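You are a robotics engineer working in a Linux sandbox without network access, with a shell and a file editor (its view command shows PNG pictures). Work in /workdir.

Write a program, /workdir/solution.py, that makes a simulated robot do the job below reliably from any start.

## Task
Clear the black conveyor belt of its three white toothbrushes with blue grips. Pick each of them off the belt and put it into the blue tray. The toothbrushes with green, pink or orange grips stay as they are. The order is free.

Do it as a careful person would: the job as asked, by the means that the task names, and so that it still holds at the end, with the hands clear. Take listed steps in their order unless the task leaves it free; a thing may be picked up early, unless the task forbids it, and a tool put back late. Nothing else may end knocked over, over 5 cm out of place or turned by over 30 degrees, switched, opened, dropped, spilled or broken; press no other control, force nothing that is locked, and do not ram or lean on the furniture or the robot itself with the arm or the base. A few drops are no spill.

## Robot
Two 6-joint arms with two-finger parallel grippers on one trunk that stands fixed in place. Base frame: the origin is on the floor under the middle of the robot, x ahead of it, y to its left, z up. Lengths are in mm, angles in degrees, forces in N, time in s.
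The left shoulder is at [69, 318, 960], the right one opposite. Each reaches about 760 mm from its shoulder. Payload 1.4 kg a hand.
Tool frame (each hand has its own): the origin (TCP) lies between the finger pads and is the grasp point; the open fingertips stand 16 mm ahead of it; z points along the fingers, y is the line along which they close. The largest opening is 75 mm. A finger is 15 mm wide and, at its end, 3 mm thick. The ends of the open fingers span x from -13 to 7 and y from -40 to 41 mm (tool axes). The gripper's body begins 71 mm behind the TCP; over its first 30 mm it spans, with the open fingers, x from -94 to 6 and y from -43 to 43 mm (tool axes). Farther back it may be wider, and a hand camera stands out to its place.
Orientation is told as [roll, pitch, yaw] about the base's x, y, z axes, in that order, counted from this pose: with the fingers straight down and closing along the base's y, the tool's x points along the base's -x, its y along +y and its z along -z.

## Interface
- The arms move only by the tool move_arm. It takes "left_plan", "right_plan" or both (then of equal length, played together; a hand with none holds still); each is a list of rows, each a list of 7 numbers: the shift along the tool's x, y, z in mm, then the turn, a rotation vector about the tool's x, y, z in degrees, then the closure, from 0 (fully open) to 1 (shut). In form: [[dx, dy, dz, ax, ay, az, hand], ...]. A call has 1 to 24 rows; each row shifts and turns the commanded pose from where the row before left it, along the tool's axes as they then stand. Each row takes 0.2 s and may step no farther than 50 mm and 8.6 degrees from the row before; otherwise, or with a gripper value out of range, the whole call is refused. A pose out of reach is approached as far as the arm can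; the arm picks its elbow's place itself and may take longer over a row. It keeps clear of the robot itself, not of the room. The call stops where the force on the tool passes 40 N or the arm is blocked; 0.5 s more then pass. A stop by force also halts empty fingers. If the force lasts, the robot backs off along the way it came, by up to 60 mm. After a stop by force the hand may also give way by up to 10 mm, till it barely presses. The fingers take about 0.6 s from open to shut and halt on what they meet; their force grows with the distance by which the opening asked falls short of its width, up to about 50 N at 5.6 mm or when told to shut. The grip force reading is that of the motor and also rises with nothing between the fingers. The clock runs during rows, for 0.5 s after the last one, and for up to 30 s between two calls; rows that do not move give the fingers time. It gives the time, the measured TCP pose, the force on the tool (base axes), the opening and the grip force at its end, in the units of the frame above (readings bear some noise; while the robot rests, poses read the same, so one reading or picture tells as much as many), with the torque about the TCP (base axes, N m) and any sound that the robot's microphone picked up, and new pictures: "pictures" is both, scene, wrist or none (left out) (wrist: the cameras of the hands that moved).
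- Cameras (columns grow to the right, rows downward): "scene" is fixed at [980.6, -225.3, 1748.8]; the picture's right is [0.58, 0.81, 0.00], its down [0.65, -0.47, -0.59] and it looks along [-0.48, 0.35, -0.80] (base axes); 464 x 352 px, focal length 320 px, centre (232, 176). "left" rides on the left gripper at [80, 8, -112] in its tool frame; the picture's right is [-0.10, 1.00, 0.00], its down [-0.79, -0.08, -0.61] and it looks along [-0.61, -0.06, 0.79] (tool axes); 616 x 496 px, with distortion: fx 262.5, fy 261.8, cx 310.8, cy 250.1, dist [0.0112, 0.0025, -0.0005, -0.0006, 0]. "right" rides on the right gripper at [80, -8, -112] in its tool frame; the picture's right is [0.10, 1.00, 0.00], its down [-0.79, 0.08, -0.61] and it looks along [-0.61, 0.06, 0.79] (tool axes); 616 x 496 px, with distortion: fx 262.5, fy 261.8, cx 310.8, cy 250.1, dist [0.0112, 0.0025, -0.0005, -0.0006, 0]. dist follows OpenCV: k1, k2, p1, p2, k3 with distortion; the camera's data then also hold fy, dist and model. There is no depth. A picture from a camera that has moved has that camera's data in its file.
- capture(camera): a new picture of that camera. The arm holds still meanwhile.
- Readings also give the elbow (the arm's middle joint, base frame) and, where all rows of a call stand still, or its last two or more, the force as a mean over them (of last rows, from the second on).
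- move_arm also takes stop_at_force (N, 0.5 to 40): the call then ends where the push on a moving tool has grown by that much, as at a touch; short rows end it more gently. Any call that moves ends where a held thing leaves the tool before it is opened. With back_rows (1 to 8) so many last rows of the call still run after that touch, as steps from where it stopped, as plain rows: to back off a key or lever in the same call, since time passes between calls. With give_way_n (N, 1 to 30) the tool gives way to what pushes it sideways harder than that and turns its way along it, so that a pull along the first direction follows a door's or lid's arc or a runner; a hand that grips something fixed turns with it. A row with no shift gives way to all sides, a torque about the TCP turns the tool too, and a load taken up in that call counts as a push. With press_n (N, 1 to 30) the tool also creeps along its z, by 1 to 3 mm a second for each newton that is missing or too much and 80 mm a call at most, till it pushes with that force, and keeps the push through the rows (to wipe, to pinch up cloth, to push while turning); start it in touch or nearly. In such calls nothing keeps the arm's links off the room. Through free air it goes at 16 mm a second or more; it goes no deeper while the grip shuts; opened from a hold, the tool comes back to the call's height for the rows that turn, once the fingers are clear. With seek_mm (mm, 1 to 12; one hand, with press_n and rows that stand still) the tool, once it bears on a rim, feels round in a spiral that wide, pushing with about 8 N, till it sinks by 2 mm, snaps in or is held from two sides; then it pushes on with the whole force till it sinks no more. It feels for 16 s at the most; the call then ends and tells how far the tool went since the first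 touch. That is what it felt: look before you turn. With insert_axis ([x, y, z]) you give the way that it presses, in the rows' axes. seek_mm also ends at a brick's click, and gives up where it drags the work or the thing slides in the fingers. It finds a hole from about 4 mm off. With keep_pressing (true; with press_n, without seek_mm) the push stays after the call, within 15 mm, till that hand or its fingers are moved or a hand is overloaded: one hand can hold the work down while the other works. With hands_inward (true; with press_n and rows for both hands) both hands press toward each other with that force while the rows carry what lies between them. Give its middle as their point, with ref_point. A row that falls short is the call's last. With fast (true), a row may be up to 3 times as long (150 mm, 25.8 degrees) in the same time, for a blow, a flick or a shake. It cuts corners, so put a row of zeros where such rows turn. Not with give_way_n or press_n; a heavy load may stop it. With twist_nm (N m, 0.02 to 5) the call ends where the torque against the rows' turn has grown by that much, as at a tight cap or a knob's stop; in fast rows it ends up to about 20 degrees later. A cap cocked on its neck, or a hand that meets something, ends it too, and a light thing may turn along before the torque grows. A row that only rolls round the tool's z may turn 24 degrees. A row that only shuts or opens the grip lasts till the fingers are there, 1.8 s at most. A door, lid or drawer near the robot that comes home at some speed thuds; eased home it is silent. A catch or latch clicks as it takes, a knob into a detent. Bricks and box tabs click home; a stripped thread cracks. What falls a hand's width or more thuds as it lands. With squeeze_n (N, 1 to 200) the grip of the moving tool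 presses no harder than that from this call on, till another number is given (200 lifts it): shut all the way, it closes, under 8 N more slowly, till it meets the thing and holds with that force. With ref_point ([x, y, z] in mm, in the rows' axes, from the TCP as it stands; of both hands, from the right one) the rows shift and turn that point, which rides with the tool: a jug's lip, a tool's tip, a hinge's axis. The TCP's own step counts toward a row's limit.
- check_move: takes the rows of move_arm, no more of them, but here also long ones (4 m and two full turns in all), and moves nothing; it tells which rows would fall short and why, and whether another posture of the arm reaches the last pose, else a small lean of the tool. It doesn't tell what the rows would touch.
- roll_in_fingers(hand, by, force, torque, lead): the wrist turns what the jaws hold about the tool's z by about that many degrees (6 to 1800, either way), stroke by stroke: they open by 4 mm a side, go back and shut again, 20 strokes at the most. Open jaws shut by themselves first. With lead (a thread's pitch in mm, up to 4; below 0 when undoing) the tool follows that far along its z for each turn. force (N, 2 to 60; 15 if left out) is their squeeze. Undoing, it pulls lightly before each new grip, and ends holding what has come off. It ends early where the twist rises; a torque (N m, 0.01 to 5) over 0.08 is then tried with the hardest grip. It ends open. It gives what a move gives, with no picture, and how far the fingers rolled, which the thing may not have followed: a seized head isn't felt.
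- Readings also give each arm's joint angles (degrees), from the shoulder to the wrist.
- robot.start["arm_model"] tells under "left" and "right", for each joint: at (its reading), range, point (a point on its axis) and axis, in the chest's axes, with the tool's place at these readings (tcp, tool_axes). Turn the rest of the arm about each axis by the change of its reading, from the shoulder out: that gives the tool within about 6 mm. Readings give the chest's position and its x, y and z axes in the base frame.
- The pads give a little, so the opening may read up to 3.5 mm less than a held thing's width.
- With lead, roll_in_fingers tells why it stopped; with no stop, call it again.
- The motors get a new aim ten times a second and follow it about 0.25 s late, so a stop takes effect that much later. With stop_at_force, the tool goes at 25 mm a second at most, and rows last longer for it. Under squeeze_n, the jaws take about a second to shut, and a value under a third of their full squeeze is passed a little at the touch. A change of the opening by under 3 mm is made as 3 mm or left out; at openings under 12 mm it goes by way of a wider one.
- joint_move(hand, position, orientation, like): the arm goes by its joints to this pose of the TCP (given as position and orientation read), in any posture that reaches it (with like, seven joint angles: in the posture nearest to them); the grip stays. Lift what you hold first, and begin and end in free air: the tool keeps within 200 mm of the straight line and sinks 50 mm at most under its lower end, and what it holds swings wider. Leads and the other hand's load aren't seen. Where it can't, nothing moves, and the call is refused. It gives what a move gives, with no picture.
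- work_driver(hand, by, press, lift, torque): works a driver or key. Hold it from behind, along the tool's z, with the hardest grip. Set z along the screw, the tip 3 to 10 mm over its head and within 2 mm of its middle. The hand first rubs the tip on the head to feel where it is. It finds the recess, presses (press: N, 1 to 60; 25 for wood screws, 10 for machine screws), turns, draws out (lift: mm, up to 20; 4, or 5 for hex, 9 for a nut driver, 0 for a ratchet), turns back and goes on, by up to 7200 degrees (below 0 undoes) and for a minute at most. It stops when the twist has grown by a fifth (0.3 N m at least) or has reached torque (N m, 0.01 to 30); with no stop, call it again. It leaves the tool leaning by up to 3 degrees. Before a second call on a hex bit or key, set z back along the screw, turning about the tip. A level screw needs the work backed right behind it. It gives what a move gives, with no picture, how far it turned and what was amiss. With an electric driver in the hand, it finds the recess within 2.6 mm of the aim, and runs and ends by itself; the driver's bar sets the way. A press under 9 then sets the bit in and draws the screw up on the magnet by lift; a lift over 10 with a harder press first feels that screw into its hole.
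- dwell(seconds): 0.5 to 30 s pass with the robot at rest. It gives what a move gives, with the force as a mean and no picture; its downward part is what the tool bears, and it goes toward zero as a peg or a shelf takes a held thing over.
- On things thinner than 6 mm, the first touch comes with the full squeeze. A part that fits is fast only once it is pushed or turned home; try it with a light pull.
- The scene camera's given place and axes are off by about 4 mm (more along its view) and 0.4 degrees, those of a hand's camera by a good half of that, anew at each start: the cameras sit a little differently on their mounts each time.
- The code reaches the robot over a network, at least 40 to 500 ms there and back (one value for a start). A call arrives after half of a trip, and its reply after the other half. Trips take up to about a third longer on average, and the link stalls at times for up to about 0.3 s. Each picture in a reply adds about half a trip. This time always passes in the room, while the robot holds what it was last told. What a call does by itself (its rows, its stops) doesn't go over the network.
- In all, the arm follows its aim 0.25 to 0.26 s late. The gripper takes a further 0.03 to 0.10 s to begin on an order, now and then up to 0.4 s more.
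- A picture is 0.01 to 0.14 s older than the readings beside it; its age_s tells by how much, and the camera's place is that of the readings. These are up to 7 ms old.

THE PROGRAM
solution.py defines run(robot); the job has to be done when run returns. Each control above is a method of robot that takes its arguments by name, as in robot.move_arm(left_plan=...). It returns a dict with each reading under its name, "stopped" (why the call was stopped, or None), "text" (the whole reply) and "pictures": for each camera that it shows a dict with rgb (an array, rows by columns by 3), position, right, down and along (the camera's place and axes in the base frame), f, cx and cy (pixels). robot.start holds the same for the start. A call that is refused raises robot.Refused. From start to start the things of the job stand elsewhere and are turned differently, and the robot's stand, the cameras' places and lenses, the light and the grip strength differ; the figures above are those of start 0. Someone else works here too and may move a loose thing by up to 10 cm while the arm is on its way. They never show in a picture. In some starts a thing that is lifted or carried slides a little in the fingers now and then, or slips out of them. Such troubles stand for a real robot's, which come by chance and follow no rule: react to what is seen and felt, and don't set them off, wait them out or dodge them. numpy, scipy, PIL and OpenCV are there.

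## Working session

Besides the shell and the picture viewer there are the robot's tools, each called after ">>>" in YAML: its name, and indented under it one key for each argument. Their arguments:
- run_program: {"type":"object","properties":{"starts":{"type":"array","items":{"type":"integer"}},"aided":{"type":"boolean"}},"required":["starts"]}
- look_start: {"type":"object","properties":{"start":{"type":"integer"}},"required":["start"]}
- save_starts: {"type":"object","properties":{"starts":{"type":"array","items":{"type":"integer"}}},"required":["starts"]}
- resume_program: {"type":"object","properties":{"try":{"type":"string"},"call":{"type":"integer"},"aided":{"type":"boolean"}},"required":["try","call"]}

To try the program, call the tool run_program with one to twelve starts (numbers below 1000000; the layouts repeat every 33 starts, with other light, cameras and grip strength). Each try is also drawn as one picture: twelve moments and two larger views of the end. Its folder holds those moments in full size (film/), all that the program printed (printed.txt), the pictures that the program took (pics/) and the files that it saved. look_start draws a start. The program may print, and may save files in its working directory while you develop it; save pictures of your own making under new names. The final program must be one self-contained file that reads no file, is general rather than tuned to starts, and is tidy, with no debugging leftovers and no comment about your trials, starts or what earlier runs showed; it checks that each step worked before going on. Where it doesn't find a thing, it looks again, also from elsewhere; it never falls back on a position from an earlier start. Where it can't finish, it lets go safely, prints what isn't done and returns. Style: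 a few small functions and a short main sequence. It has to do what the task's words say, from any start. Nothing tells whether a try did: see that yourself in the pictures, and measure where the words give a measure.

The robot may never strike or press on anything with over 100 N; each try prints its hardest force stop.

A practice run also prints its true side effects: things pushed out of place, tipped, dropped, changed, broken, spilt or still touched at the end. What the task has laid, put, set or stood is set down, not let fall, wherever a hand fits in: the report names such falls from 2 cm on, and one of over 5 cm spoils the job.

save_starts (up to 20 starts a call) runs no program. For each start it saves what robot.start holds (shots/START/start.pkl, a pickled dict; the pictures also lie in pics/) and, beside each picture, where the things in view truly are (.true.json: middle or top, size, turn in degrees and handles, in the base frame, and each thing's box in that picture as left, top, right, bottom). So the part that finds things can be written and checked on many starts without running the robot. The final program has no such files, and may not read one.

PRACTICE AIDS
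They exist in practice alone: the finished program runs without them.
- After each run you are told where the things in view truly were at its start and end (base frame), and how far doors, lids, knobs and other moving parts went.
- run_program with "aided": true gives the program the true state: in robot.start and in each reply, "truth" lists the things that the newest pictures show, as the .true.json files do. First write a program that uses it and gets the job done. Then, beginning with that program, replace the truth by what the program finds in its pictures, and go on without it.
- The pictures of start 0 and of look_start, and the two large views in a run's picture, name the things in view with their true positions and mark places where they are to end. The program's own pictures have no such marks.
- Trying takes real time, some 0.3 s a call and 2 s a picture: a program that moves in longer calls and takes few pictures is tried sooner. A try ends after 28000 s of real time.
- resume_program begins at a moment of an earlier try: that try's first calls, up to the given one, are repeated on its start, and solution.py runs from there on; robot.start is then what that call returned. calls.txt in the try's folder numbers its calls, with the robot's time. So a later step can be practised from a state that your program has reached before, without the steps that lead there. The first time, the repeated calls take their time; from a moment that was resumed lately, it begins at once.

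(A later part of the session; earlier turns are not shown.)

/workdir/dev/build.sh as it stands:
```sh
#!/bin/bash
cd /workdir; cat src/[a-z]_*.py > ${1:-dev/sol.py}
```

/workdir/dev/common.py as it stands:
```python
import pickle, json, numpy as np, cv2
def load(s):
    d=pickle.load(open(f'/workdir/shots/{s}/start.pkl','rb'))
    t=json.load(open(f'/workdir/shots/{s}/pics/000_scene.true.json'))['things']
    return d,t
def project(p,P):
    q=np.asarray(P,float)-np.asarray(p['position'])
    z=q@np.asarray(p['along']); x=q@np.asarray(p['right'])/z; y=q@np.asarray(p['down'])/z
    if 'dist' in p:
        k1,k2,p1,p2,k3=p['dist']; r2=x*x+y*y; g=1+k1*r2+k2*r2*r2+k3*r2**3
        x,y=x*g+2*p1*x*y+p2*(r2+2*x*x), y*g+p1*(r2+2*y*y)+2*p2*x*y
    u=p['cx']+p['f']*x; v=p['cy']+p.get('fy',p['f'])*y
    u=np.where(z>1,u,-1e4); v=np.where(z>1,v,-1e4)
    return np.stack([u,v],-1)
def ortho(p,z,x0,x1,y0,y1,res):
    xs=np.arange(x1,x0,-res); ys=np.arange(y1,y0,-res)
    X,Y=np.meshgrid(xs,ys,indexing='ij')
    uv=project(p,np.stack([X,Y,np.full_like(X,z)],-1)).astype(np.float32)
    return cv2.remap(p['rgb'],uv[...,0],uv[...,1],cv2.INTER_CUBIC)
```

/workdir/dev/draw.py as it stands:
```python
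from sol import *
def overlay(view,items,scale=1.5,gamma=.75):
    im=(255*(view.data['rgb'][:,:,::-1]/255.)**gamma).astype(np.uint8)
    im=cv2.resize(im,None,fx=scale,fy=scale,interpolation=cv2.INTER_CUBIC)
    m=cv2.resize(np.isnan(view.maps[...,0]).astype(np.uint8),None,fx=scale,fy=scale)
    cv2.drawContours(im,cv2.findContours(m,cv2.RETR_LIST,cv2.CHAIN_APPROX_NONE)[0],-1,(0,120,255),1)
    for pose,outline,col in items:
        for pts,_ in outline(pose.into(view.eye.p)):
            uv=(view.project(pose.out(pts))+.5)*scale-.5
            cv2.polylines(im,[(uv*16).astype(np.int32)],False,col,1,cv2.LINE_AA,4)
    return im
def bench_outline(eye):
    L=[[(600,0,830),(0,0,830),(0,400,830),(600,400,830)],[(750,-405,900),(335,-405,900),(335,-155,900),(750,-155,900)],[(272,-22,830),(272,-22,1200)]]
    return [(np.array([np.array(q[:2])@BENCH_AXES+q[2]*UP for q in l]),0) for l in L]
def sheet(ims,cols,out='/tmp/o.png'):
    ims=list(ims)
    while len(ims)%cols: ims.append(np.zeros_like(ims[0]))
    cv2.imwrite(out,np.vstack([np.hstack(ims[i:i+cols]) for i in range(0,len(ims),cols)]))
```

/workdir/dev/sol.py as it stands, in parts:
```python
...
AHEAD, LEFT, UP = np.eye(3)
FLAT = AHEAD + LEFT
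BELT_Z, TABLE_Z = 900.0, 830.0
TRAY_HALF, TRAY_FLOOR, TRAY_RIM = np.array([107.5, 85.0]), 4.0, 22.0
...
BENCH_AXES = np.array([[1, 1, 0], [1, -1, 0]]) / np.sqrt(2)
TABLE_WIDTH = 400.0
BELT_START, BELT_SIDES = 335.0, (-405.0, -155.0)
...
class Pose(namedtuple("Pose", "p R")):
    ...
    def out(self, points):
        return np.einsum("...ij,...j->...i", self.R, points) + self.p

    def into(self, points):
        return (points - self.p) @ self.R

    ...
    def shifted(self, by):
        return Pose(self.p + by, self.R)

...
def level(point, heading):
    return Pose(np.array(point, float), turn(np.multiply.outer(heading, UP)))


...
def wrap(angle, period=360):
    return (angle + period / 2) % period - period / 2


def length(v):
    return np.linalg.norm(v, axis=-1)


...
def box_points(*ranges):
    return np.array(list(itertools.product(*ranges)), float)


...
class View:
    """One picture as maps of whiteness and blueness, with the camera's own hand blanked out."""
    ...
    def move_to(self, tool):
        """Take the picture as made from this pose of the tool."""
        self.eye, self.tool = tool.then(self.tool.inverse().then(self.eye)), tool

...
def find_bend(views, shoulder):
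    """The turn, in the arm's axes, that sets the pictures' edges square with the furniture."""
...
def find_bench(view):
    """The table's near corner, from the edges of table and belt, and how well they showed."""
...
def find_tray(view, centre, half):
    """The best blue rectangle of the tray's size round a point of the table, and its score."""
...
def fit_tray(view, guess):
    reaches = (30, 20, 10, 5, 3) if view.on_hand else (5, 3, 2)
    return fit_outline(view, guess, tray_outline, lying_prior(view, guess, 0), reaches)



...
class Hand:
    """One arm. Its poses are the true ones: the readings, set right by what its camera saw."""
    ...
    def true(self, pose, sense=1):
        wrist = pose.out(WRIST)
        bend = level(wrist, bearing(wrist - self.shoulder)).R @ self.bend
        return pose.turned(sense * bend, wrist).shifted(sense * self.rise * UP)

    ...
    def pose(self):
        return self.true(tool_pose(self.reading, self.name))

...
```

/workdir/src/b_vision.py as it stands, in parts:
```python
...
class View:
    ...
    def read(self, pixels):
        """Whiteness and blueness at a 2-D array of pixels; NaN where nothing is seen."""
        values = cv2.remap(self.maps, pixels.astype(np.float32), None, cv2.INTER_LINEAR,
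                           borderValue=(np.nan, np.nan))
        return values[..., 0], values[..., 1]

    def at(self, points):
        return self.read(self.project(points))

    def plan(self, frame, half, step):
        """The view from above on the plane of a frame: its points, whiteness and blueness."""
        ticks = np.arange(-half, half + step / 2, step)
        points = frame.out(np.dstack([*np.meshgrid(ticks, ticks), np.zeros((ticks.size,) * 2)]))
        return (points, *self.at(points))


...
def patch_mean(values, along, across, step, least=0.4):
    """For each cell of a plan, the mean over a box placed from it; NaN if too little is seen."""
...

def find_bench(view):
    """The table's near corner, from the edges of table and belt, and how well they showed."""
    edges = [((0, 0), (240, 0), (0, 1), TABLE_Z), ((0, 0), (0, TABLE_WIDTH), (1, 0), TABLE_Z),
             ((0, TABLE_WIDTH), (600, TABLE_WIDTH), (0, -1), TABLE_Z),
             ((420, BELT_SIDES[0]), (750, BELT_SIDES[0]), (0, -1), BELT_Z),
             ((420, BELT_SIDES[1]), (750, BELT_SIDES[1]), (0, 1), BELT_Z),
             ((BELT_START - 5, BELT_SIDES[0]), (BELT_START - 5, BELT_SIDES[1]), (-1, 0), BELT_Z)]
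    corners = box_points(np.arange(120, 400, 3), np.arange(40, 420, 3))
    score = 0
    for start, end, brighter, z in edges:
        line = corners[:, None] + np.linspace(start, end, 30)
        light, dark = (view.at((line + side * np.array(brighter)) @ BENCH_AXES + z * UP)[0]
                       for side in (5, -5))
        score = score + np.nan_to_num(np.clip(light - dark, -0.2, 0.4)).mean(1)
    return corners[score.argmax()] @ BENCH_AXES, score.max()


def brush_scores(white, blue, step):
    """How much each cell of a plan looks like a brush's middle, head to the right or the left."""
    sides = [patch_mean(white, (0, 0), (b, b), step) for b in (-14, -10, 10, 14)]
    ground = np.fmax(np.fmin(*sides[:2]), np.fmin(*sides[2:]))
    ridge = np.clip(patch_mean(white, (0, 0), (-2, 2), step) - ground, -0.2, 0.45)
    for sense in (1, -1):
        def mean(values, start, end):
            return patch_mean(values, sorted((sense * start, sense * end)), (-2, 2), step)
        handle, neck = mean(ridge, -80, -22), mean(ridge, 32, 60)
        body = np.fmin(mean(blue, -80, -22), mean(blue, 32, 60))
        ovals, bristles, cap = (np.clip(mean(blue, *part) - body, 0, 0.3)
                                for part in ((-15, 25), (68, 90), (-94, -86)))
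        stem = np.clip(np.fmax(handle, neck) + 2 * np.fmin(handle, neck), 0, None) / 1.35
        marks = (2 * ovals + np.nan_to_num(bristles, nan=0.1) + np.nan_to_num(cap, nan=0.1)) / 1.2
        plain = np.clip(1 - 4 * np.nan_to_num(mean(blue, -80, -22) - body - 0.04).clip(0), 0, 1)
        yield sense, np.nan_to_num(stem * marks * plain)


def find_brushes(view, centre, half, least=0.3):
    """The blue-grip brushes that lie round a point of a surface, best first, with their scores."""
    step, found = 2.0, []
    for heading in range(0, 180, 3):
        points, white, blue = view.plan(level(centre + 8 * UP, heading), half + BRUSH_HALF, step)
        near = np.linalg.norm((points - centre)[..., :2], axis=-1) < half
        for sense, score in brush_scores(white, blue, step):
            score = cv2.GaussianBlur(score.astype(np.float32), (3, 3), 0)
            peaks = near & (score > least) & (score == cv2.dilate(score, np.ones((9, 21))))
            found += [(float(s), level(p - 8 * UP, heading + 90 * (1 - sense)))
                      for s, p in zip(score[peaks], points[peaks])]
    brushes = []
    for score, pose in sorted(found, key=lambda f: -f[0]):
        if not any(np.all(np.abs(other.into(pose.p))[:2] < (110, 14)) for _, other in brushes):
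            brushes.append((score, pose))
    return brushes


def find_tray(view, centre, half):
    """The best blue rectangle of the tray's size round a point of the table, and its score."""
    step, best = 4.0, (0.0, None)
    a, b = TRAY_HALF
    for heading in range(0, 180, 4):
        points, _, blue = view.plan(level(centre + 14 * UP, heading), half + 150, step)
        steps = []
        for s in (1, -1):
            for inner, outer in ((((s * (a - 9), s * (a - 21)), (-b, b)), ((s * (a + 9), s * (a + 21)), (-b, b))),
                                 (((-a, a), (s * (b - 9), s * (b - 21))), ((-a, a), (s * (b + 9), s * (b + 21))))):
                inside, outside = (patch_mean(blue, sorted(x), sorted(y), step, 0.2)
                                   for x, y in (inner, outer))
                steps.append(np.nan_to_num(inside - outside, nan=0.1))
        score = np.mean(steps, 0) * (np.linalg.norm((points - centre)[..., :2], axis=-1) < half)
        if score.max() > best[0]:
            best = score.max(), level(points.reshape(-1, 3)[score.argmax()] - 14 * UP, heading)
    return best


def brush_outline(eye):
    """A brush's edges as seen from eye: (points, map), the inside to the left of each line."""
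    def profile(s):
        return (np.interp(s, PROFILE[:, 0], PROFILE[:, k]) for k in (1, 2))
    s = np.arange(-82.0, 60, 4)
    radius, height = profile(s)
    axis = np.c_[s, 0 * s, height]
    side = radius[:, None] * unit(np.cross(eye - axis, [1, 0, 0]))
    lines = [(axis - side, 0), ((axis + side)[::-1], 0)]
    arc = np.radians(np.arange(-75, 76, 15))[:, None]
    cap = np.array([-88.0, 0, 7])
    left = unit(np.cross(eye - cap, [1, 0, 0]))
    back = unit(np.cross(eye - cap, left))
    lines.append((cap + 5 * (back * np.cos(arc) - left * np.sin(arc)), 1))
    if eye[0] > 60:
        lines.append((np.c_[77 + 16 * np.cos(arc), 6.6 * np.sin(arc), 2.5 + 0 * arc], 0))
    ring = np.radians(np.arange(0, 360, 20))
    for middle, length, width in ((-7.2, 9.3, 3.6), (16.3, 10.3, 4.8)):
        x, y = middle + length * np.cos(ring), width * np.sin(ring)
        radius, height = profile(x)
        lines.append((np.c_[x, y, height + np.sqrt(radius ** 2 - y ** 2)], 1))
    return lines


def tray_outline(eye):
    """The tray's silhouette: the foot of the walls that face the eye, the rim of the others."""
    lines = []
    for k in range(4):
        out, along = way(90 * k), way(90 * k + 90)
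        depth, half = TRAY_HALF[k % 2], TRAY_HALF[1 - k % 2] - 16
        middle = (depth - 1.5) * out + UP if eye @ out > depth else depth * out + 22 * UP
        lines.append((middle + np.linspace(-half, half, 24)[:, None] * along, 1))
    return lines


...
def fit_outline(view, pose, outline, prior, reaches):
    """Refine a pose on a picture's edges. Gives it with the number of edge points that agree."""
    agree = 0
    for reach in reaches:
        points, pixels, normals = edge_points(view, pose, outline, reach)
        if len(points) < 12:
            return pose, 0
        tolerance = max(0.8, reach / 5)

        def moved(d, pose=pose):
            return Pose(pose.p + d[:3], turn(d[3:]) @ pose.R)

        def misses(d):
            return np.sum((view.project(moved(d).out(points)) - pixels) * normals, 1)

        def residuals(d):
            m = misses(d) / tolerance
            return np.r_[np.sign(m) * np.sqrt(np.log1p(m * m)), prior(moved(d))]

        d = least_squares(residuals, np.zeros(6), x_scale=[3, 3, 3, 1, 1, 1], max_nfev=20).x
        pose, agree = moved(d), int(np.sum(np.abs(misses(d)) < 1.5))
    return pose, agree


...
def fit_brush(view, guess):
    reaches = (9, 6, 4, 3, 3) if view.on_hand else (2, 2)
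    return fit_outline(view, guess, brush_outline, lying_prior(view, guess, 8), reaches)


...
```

```bash
cd /workdir; cat > dev/survey.py <<'E'
import sys,time,glob,pickle; sys.path.insert(0,'/workdir/dev')
from draw import *
np.set_printoptions(precision=1,suppress=True,linewidth=200,formatter={'float':lambda v:'%5.1f'%v})
class Fake:
    def __init__(s,start): s.start=start
def load(run):
    log=pickle.load(open(run+'/log.pkl','rb')); start=log[0][2]
    H={n:Hand(Fake(start),n) for n in ('left','right')}; V={'scene':View(start,'scene')}
    for tag,n,r in log[1:]: V[n[0]+tag]=View(r,n)
    for n,h in H.items():
        h.bend=find_bend([V[n[0]+'tuckA'],V[n[0]+'tuckB']],h.shoulder)
        for k,v in V.items():
            if k[0]==n[0]: v.move_to(h.true(v.tool))
    return start,H,V
def all_runs():
    import os
    if not os.path.exists('/tmp/survey.pkl'):
        pickle.dump({int(r.split('start')[1]):load(r) for r in glob.glob('/workdir/runs/010_*')},open('/tmp/survey.pkl','wb'))
    return dict(sorted(pickle.load(open('/tmp/survey.pkl','rb')).items()))
E
cat > dev/t_bench.py <<'E'
from survey import *
for s,(start,H,V) in all_runs().items():
    print('%2d'%s,H['left'].bend,H['right'].bend,' '.join('%s %s %.2f'%(k,(BENCH_AXES@c).round().astype(int),q) for k in ('scene','ltuckA','ltuckB','lbelt','rtuckB') for c,q in [find_bench(V[k])]))
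E
time python dev/t_bench.py
```

```text
 0 [  1.9   1.2   1.8] [ -2.5  -2.3   2.1] scene [279 226] 1.19 ltuckA [177 244] 0.77 ltuckB [279 247] 1.04 lbelt [273 232] 0.51 rtuckB [219 259] 0.83
 4 [ -0.2   1.7   1.3] [  1.4  -2.0  -3.0] scene [237 247] 1.82 ltuckA [153 235] 0.78 ltuckB [204 250] 1.07 lbelt [399 232] 0.63 rtuckB [183 253] 1.09
 5 [ -0.9  -2.1  -0.9] [ -0.8   3.1   0.9] scene [204 196] 1.49 ltuckA [150 205] 0.88 ltuckB [234 208] 1.04 lbelt [219 205] 0.66 rtuckB [231 196] 0.77
 8 [ -0.6  -3.5   1.4] [ -0.8   0.6  -1.5] scene [222 301] 1.72 ltuckA [162 280] 0.71 ltuckB [246 298] 0.86 lbelt [225 304] 0.58 rtuckB [234 298] 1.12
13 [  2.5   0.3  -1.3] [ -1.7   3.3  -0.8] scene [231 256] 1.22 ltuckA [147 241] 0.80 ltuckB [150 250] 0.91 lbelt [396 235] 0.58 rtuckB [237 250] 0.77
18 [  0.2   0.9   1.3] [ -1.9  -3.1   1.8] scene [222 259] 1.70 ltuckA [141 250] 0.73 ltuckB [201 253] 1.10 lbelt [222 238] 0.62 rtuckB [180 259] 1.00
19 [ -0.7   4.2   5.4] [  1.2  -3.4  -1.7] scene [231 205] 1.38 ltuckA [207 169] 0.78 ltuckB [201 199] 0.82 lbelt [297 163] 0.52 rtuckB [183 208] 1.02
25 [ -4.1   1.8   3.2] [ -1.1   3.8  -0.7] scene [291 292] 1.44 ltuckA [171 301] 0.69 ltuckB [240 304] 1.01 lbelt [267 295] 0.60 rtuckB [285 298] 0.83
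28 [ -0.1   0.6  -0.4] [  1.7   3.6  -0.1] scene [234 151] 2.08 ltuckA [159 142] 0.78 ltuckB [228 157] 1.17 lbelt [399 139] 0.53 rtuckB [189 136] 0.96
29 [  0.6  -3.3  -0.6] [  1.7   0.1  -2.2] scene [228 250] 1.66 ltuckA [147 253] 0.98 ltuckB [210 256] 1.01 lbelt [231 253] 0.75 rtuckB [189 247] 0.85
30 [ -0.1   2.1  -1.3] [ -0.2  -0.7  -0.9] scene [216 274] 1.33 ltuckA [138 238] 0.75 ltuckB [222 253] 0.88 lbelt [216 238] 0.49 rtuckB [183 253] 1.21
31 [ -2.7   0.8  -2.7] [ -0.3   2.3  -0.2] scene [222 256] 1.14 ltuckA [138 310] 0.71 ltuckB [198 307] 1.13 lbelt [219 298] 0.58 rtuckB [237 298] 0.93
real	0m25.105s
user	0m20.193s
sys	0m5.591s
```

```bash
cd /workdir; cat > dev/t_bench2.py <<'E'
from survey import *
from common import ortho
snap=pickle.load(open('/workdir/dev/snap.pkl','rb')); ims=[]
R=all_runs()
for s in (4,13,31):
    start,H,V=R[s]; c=np.array(snap[s])
    for k in ('scene','ltuckA','ltuckB','rtuckB','ltray'):
        v=V[k]; us=np.arange(-150,650,2.); vs=np.arange(-550,500,2.)
        U,W=np.meshgrid(us,vs); P=(np.dstack([U,W])+c)@BENCH_AXES+830*UP
        uv=v.project(P).astype(np.float32); im=cv2.remap(v.data['rgb'],uv,None,cv2.INTER_LINEAR)[:,:,::-1]
        im=(255*(im/255.)**.7).astype(np.uint8).copy()
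        for u in (0,250,294): cv2.line(im,((u+150)//2,260),((u+150)//2,290),(0,255,255),1)
        for w in (0,400,-44): cv2.line(im,(60,(w+550)//2),(90,(w+550)//2),(0,255,255),1)
        ims.append(im)
sheet(ims,5)
E
python dev/t_bench2.py
```

```text
(no output)
```

View /tmp/o.png

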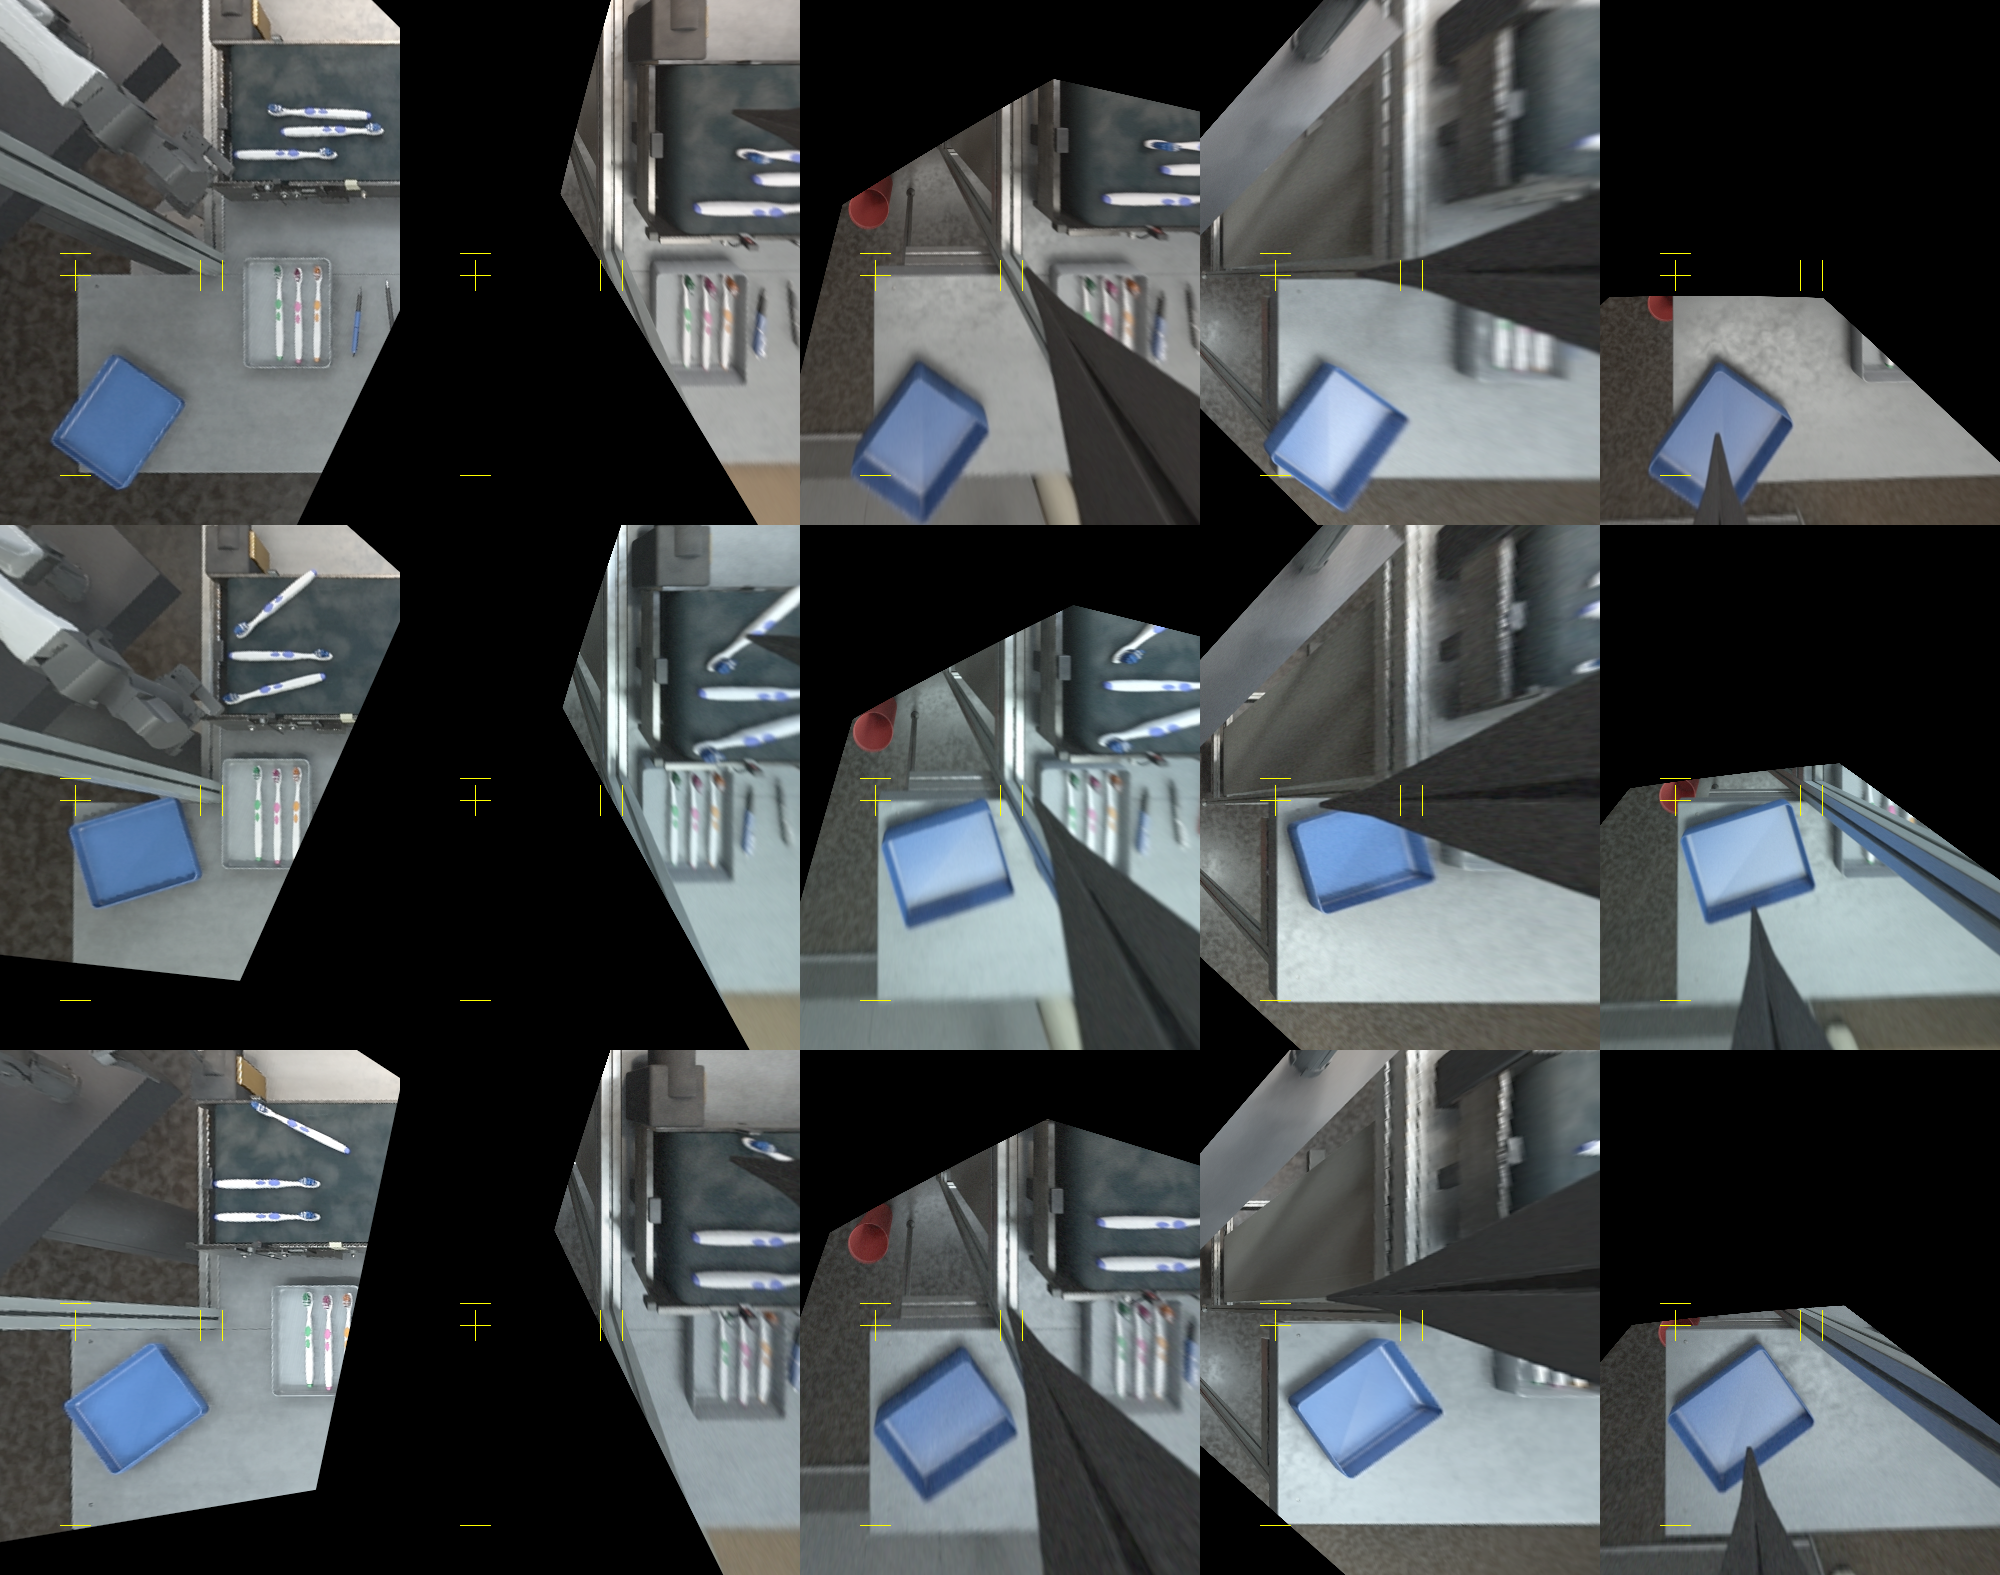

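```bash
cd /workdir; python - <<'E'
s=open('src/b_vision.py').read()
a=s.index('def find_bench'); b=s.index('def brush_scores')
s=s[:a]+'''def find_bench(views):
    """The table's near corner, from the edges of table and belt in several pictures."""
    edges = [((0, 0), (240, 0), (0, 1), TABLE_Z), ((0, 0), (0, TABLE_WIDTH), (1, 0), TABLE_Z),
             ((0, TABLE_WIDTH), (400, TABLE_WIDTH), (0, -1), TABLE_Z),
             ((420, BELT_SIDES[0]), (750, BELT_SIDES[0]), (0, -1), BELT_Z),
             ((420, BELT_SIDES[1]), (750, BELT_SIDES[1]), (0, 1), BELT_Z)]
    corners = box_points(np.arange(100, 420, 3), np.arange(20, 440, 3))
    score = 0
    for view, (start, end, brighter, z) in itertools.product(views, edges):
        line = corners[:, None] + np.linspace(start, end, 24)
        light, dark = (view.at((line + side * np.array(brighter)) @ BENCH_AXES + z * UP)[0]
                       for side in (9, -9))
        score = score + np.nan_to_num(np.clip(light - dark, -0.2, 0.7)).mean(1)
    best = score > 0.97 * score.max()
    return np.median(corners[best], axis=0) @ BENCH_AXES


'''+s[b:]
open('src/b_vision.py','w').write(s)
E
dev/build.sh; cat > dev/t_bench.py <<'E'
from survey import *
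snap=pickle.load(open('/workdir/dev/snap.pkl','rb'))
for s,(start,H,V) in all_runs().items():
    t0=time.time()
    print('%2d'%s,' '.join('%s'%((BENCH_AXES@find_bench([V[k] for k in ks])-snap[s]).round().astype(int)) for ks in (('scene',),('ltuckB',),('rtuckB',),('ltuckA','ltuckB'),('scene','ltuckA','ltuckB'),('scene','ltuckA','ltuckB','rtuckA','rtuckB'))),'%.1f'%(time.time()-t0))
E
time python dev/t_bench.py
```

```text
 0 [  1 -17] [ 1 -2] [-5 10] [ 4 -5] [ 4 -5] [-4  1] 4.1
 4 [ 4 -8] [-2 -1] [6 4] [-3  1] [ 2 -5] [0 1] 3.7
 5 [-21  -3] [ 1 10] [ 0 -6] [2 6] [-21   1] [0 0] 3.7
 8 [9 2] [10 -6] [-3 -4] [12 -4] [ 9 -1] [1 0] 3.9
13 [-9  4] [ 3 -2] [3 1] [ 3 -2] [0 1] [-2 -1] 3.8
18 [-6  4] [1 1] [ 3 13] [-2  1] [-6  4] [-3  7] 3.6
19 [-9  0] [-12   3] [3 6] [-15   3] [-9  0] [-3  0] 3.3
25 [ 8 -9] [-8  2] [ 4 -4] [-10   3] [ 1 -7] [-5 -7] 4.0
28 [ 0 -2] [0 8] [ -2 -16] [-3  9] [-2 -1] [-2 -4] 3.6
29 [1 2] [15  7] [ 6 -2] [12  4] [6 4] [4 2] 3.3
30 [-18  22] [-9  4] [3 2] [-12   5] [-14   7] [-6  7] 3.5
31 [-8 -7] [-12   8] [ 6 -1] [-14   8] [-12   5] [-3  2] 3.7
real	0m44.697s
user	0m34.076s
sys	0m11.945s
```

```bash
cd /workdir; cat > dev/t_tray.py <<'E'
from survey import *
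snap=pickle.load(open('/workdir/dev/snap.pkl','rb')); ims=[]
for s,(start,H,V) in all_runs().items():
    t=[t for t in start['truth'] if t['name']=='blue tray'][0]; c=np.array(t['centre'])*FLAT+830*UP
    mid=(np.array(snap[s])+(130,200))@BENCH_AXES+830*UP; out=[]
    for k in ('scene','ltuckB','rtuckA','ltray','rtray'):
        t0=time.time(); q,g=find_tray(V[k],mid,260); t1=time.time(); p,n=fit_tray(V[k],g)
        out.append('%s %.2f %3.0f %3.0f n%2d %s %4.1f'%(k[:2]+k[-1],q,length(g.p-c),wrap(g.heading-t['yaw']-90,180),n,(p.p-c).round().astype(int),wrap(p.heading-t['yaw']-90,180)))
        if k in('ltray','rtray'): ims.append(overlay(V[k],[(g,tray_outline,(0,0,255)),(p,tray_outline,(0,255,0))],.54))
    print('%2d'%s,' | '.join(out),'%.1f'%(t1-t0))
sheet(ims,6)
E
time python dev/t_tray.py
```

```text
 0 sce 0.43  10  -1 n96 [-3  8  0]  0.1 | ltB 0.25  12  -1 n96 [ 7 -3 -4] -0.8 | rtA 0.28   7   3 n59 [ 9 -8 -4] -2.0 | lty 0.30  20   3 n66 [ 6  1 -1] -0.1 | rty 0.41  20  -1 n81 [13 -8 -4] -1.1 0.3
 4 sce 0.46   3   1 n96 [1 6 0]  0.3 | ltB 0.27  21   1 n96 [ 11 -13  -6] -0.3 | rtA 0.33   1  -3 n66 [11  1 -6]  0.7 | lty 0.36  47 -79 n70 [ 0 17 11] 81.9 | rty 0.34  18   1 n80 [10 -1  0] -0.4 0.3
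 5 sce 0.38  21  -1 n96 [-13 -12   0]  0.2 | ltB 0.30   8   3 n95 [ 25 -19 -12] -0.2 | rtA 0.28   9  -5 n68 [0 2 0]  0.8 | lty 0.39  19   3 n75 [10 -8 -4]  0.0 | rty 0.31   7   3 n87 [-5 -1  5] -0.1 0.3
 8 sce 0.38  13   1 n96 [9 5 0]  0.2 | ltB 0.33  17   1 n96 [ 33 -14 -21] -0.0 | rtA 0.26   4  -3 n63 [10  3 -7]  0.1 | lty 0.40  11   5 n72 [ 18  -3 -12]  0.4 | rty 0.34   4   1 n79 [ 4 -4 -2]  0.0 0.3
13 sce 0.44   7   2 n96 [-1 -4  0] -0.1 | ltB 0.29   3   2 n96 [ 8  1 -4] -0.7 | rtA 0.36   5   2 n96 [-4  1  2] -0.1 | lty 0.30   6   2 n89 [ 8  1 -4] -0.3 | rty 0.37  12  -2 n84 [-3  0  6] -0.4 0.3
18 sce 0.29  63   3 n49 [-47  41   0] -0.8 | ltB 0.28   4  -1 n94 [ 2 -5 -3]  0.1 | rtA 0.36  13  -1 n96 [ 9 -1 -3] -0.4 | lty 0.32  10  -1 n84 [ 3 -7 -3]  0.0 | rty 0.38  21  -1 n89 [10 -5  1] -0.4 0.3
19 sce 0.41   8   0 n96 [ 1 -6  0] -0.6 | ltB 0.31  34   0 n94 [-10  -6   6] -0.6 | rtA 0.42   7   0 n82 [12  1 -7] -0.4 | lty 0.33  34   0 n81 [-11  -5   9] -0.5 | rty 0.43  16   0 n86 [12  1 -2] -0.5 0.4
25 sce 0.31  17  -2 n96 [-3 12  0] -0.2 | ltB 0.26  28 -90 n80 [-86  45  44] 87.4 | rtA 0.30   9   6 n70 [ 5  3 -9] -0.5 | lty 0.27  34  86 n54 [-25   0  43] -89.6 | rty 0.37  11  -2 n81 [ 2 -2  0] -0.4 0.4
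28 sce 0.41   4  -1 n96 [-1  1  0] -0.2 | ltB 0.32  13  -1 n82 [ 7 -7 -5] -1.2 | rtA 0.37  11  -1 n94 [-3 10 -6] -0.2 | lty 0.35  16  -1 n82 [ 1 -4  0] -0.6 | rty 0.42  21  -1 n88 [-9  8  3] -0.8 0.4
29 sce 0.38  10  -1 n96 [ 1 -3  0]  0.2 | ltB 0.31  12   3 n96 [ 34 -17 -15] -0.2 | rtA 0.27  29 -89 n64 [11 27 -6] -84.2 | lty 0.42  21   3 n70 [20 -3 -5] -0.1 | rty 0.29  10   3 n88 [2 1 2] -0.5 0.3
30 sce 0.31  25   5 n78 [  4 -23   0]  1.5 | ltB 0.29  44  89 n77 [-48  24  38] 81.3 | rtA 0.42   7   1 n95 [ 6  2 -7]  0.4 | lty 0.29  52  89 n39 [-40 -17   3] 89.9 | rty 0.42  19   1 n83 [7 3 1]  0.1 0.3
31 sce 0.41  12  -1 n96 [  1 -10   0] -0.1 | ltB 0.26  21  -1 n92 [  8 -19  -4] -0.6 | rtA 0.33   8  -1 n90 [ 7  5 -5] -0.3 | lty 0.32  28  -1 n85 [ -6 -15   2] -0.4 | rty 0.34  16  -1 n86 [2 0 2] -0.8 0.4
real	0m23.723s
user	0m22.935s
sys	0m0.412s
```

View /tmp/o.png

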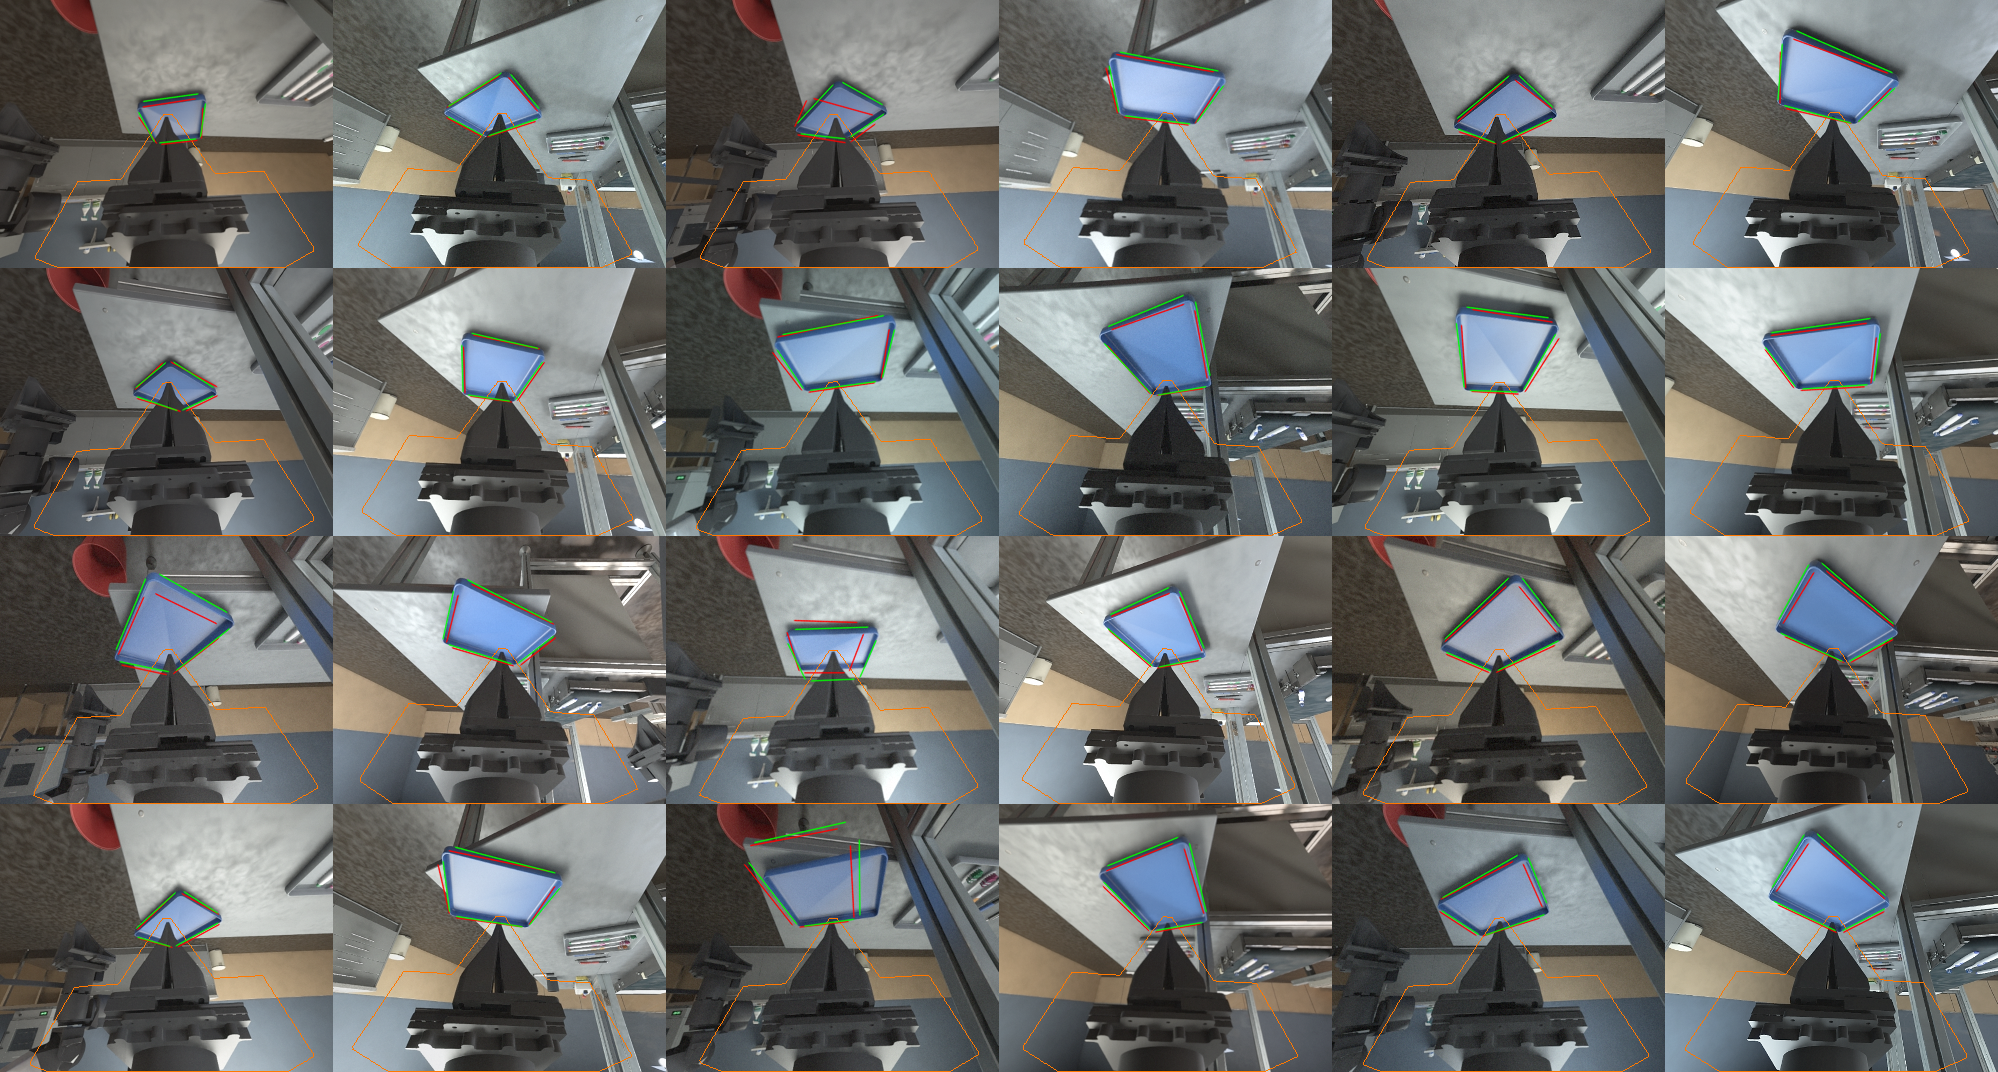

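```bash
cd /workdir; python - <<'E'
s=open('src/b_vision.py').read()
a=s.index('def find_tray'); b=s.index('def brush_outline')
s=s[:a]+'''def tray_guess(view, centre, half):
    """Where a blue patch round a point of the table is most like the tray's silhouette."""
    step, best = 4.0, (-1.0, None)
    for heading in range(0, 180, 4):
        frame, score = level(centre, heading), 0
        points, _, foot = view.plan(frame, half + 140, step)
        rim = view.plan(frame.shifted(TRAY_RIM * UP), half + 140, step)[2]
        for axis, sign in itertools.product((0, 1), (1, -1)):
            def band(blue, start, end):
                box = [(-h, h) for h in TRAY_HALF]
                box[axis] = sorted(sign * (TRAY_HALF[axis] + np.array([start, end])))
                return patch_mean(blue.clip(0, 0.25), *box, step, 0.2)
            faces_eye = sign * (view.eye.p - points) @ frame.R[:, axis] > TRAY_HALF[axis]
            steps = [band(blue, -24, -2) - band(blue, 2, 24) for blue in (foot, rim)]
            score = score + np.nan_to_num(np.where(faces_eye, *steps), nan=0.08)
        score = score * (length(points - centre) < half)
        if score.max() > best[0]:
            best = score.max(), level(points.reshape(-1, 3)[score.argmax()], heading)
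    return best[1]


'''+s[b:]
s=s.replace('''else depth * out + 22 * UP''','''else depth * out + TRAY_RIM * UP''')
s=s.replace('''    """Refine a pose on a picture's edges. Gives it with the number of edge points that agree."""
    agree = 0
''','''    """Refine a pose on a picture's edges. Gives the share of the outline that agrees, and the pose."""
''')
s=s.replace('''            return pose, 0
''','''            return 0.0, pose
''')
s=s.replace('''        pose, agree = moved(d), int(np.sum(np.abs(misses(d)) < 1.5))
    return pose, agree
''','''        pose = moved(d)
    whole = np.vstack([line for line, _ in outline(pose.into(view.eye.p))])
    in_view = np.isfinite(view.at(pose.out(whole)[None])[0]).sum()
    return np.sum(np.abs(misses(d)) < 1.5) / max(in_view, 0.55 * len(whole)), pose
''')
s=s.replace('''def find_brushes(view, centre, half, least=0.3):
    """The blue-grip brushes that lie round a point of a surface, best first, with their scores."""''','''def brush_guesses(view, centre, half, least=0.1):
    """Places round a point of a surface that look like a blue-grip brush, best first."""''')
open('src/b_vision.py','w').write(s)
E
dev/build.sh; sed -i 's/q,g=find_tray(V\[k\],mid,260)/g=tray_guess(V[k],mid,260)/; s/p,n=fit_tray/q,p=fit_tray/; s/ n%2d / /; s/,180),n,(p.p/,180),(p.p/' dev/t_tray.py; python dev/t_tray.py
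cat > dev/t_belt.py <<'E'
from survey import *
snap=pickle.load(open('/workdir/dev/snap.pkl','rb')); ims=[]
for s,(start,H,V) in all_runs().items():
    T=[level([*t['centre'][:2],900],t['yaw']) for t in start['truth'] if t['name']=='blank toothbrush']
    mid=(np.array(snap[s])+(520,-280))@BENCH_AXES+900*UP; out=[]; v=V['lbelt']; items=[]
    t0=time.time(); G=brush_guesses(v,mid,230); t1=time.time()
    for sc,g in G[:6]:
        q,p=fit_brush(v,g); t=min(T,key=lambda t:length(t.p-p.p))
        out.append('%.2f %.2f %s %4.0f'%(sc,q,(p.p-t.p).round().astype(int),wrap(p.heading-t.heading)))
        items+=[(p,brush_outline,(0,255,0))]
    ims.append(overlay(v,items,.8))
    print('%2d'%s,' | '.join(out),'%.1f'%(t1-t0))
sheet(ims,4)
E
python dev/t_belt.py
```

```text
 0 sce 1.00  11  -1 [-3  8  0]  0.1 | ltB 1.00   4   3 [ 7 -3 -4] -0.9 | rtA 1.00  11  -1 [10 -8 -4] -2.0 | lty 1.00   4   3 [ 6  1 -1] -0.1 | rty 1.03  15  -1 [13 -8 -4] -1.1 0.6
 4 sce 1.00   5   1 [1 6 0]  0.3 | ltB 1.00   9   1 [ 11 -13  -5] -0.3 | rtA 1.00   5  -3 [11  1 -6]  0.6 | lty 1.00  16   5 [ 0 -3  7] -0.3 | rty 0.91  10   1 [10 -1  0] -0.4 0.6
 5 sce 1.00  21  -1 [-13 -12   0]  0.2 | ltB 1.00   7  -1 [ 25 -19 -12] -0.2 | rtA 0.99   5  -1 [0 2 0]  0.8 | lty 1.00   9  -1 [10 -8 -4]  0.0 | rty 0.99   2  -1 [-5 -1  5] -0.1 0.6
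 8 sce 1.00  10   1 [9 5 0]  0.2 | ltB 1.00  14   1 [ 34 -14 -21] -0.0 | rtA 1.00   3   1 [10  3 -7]  0.1 | lty 1.00   9   1 [ 18  -3 -12]  0.4 | rty 1.00   6   1 [ 4 -4 -2]  0.0 0.6
13 sce 1.00   7  -2 [-1 -4  0] -0.2 | ltB 1.00   5  -2 [ 8  1 -4] -0.7 | rtA 1.00   3   2 [-4  1  2] -0.1 | lty 1.00   4   2 [ 8  1 -4] -0.3 | rty 1.00   5  -2 [-3  0  6] -0.4 0.7
18 sce 0.72  11  -1 [ 5 -7  0] -0.1 | ltB 0.98   4  -1 [ 2 -5 -3]  0.1 | rtA 1.00   7  -1 [ 9 -1 -3] -0.4 | lty 1.00   4  -1 [ 3 -7 -3]  0.0 | rty 1.00  12  -1 [10 -5  1] -0.3 0.6
19 sce 1.00   5   0 [ 1 -6  0] -0.6 | ltB 0.98  14   0 [-10  -6   6] -0.6 | rtA 0.93   6   0 [12  1 -7] -0.4 | lty 1.00  13   0 [-11  -5   9] -0.5 | rty 0.99  13   0 [12  1 -2] -0.5 0.6
25 sce 1.00  13  -2 [-3 12  0] -0.2 | ltB 1.00  12  -2 [  6 -17  -8]  0.4 | rtA 0.99   9  -2 [ 5  3 -9] -0.5 | lty 1.00  14   2 [ -3 -15  -2]  0.4 | rty 1.00   7  -2 [ 2 -2  0] -0.4 0.6
28 sce 1.00   4  -1 [-1  1  0] -0.2 | ltB 1.00   7  -1 [ 7 -7 -4] -1.2 | rtA 0.99  10  -1 [-3 10 -6] -0.2 | lty 1.00   5  -1 [ 1 -4  0] -0.6 | rty 1.00  15  -1 [-9  8  3] -0.8 0.6
29 sce 1.00   7  -1 [ 1 -3  0]  0.2 | ltB 1.00  12  -1 [ 34 -17 -15] -0.2 | rtA 0.94   2  -1 [-46 -32  29]  4.5 | lty 1.00  14   3 [20 -3 -5] -0.1 | rty 0.99   4  -1 [2 1 2] -0.5 0.6
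30 sce 0.81  25   1 [  4 -23   0]  1.4 | ltB 1.00   9   1 [-5 -8  1] -0.2 | rtA 0.99   4   1 [ 6  2 -7]  0.4 | lty 1.00  13   1 [-10  -8   2]  0.2 | rty 1.00  13   1 [7 3 1]  0.1 0.6
31 sce 1.00  10  -1 [  1 -10   0] -0.1 | ltB 1.00  17  -1 [  8 -19  -4] -0.6 | rtA 1.01   2  -1 [ 7  5 -5] -0.3 | lty 1.00  18  -1 [ -6 -15   2] -0.4 | rty 1.00   5  -1 [2 0 2] -0.8 0.6
 0 0.94 0.95 [-2  9  1]    0 | 0.89 0.96 [-6  4  5]   -0 | 0.88 0.93 [-8  7  6]   -1 | 0.36 0.23 [-67 -90   6]   -7 | 0.31 0.45 [50 66  7]  173 | 0.30 0.22 [-81 -74   1]    6 2.0
 4 0.90 0.94 [-2  8  1]    2 | 0.85 0.95 [-8  6  5]   -1 | 0.80 0.95 [-11   3   7]   -1 | 0.37 0.50 [ 24 -25   4]  173 | 0.28 0.25 [ 42 -13   2]  172 | 0.25 0.22 [-84 -74   4]    6 1.9
 5 0.95 0.97 [10 -5 -4]   -0 | 0.81 0.95 [17 -5 -8]    1 | 0.78 0.97 [10 -6 -3]    0 | 0.25 0.38 [-17  84  14]  169 | 0.19 0.49 [-66 -61  -7]  180 | 0.19 0.35 [ 80 -72 -15]  -83 1.9
 8 0.94 0.97 [ 6 -3 -2]   -1 | 0.94 0.96 [ 7 -4 -3]    0 | 0.75 0.89 [13 -1 -8]    3 | 0.38 0.48 [ 56 -26 -11]  -95 | 0.25 0.26 [-95  26   8]    3 | 0.24 0.00 [-150   39   -2]   64 2.0
13 0.92 0.97 [-4 10  7]   -1 | 0.91 0.92 [ 1 13  3]    2 | 0.83 0.93 [ 2 12  2]    1 | 0.32 0.00 [-95 -57  -4]   28 | 0.31 0.25 [77 55 14] -164 | 0.30 0.24 [-73 -62   8]    6 2.0
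18 0.82 0.98 [1 4 2]    1 | 0.81 0.90 [1 3 1]    0 | 0.76 0.96 [-1  3  3]   -0 | 0.38 0.50 [24 14 44]   11 | 0.28 0.56 [ 64 -56   2]   81 | 0.19 0.00 [ -32 -111    1]   62 2.0
19 0.81 0.94 [-15   9  10]    1 | 0.77 0.95 [-21   6  13]   -1 | 0.75 0.94 [-17   8  11]    1 | 0.36 0.45 [ 78 -12   7]   -5 | 0.31 0.34 [-50 -67  -4]   -1 | 0.26 0.35 [-23 -86  -1]  -21 2.0
25 0.75 0.91 [-4 -8  3]    2 | 0.71 0.94 [ -9 -13   9]    1 | 0.60 0.86 [-1 -8  0]    1 | 0.43 0.23 [-103  -61    4]   -8 | 0.26 0.12 [-67 -98  -7]  179 | 0.22 0.18 [54 80  9]    0 1.9
28 0.90 0.94 [1 0 5]    0 | 0.89 0.97 [2 2 4]    1 | 0.86 0.96 [-2 -1  7]   -1 | 0.31 0.36 [-69   8  -5]   -7 | 0.31 0.27 [-53 -67 -18]  164 | 0.28 0.44 [25 52 42] -175 1.8
29 0.84 0.95 [15  2 -3]    1 | 0.82 0.95 [17  3 -5]    2 | 0.76 0.95 [14 -1  0]    0 | 0.29 0.34 [-55 -75  14] -179 | 0.19 0.40 [45 38 17]    5 | 0.18 0.35 [ 37 -73   1]  -72 1.9
30 0.86 0.93 [-4  1  3]    2 | 0.83 0.96 [-13  -6  10]    0 | 0.82 0.96 [-9 -2  9]   -1 | 0.37 0.34 [91 -9 -3]   -8 | 0.21 0.19 [-95 -76  14]   -8 | 0.21 0.00 [-144  -31   -1] -109 1.8
31 0.88 0.95 [ 4 -4  1]   -1 | 0.84 0.95 [-2 -9  7]   -1 | 0.77 0.92 [ 0 -7  5]    0 | 0.34 0.60 [59 51  7]  174 | 0.27 0.24 [-81 -84   5]   -7 | 0.23 0.36 [79 18 15]   -1 2.0
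```

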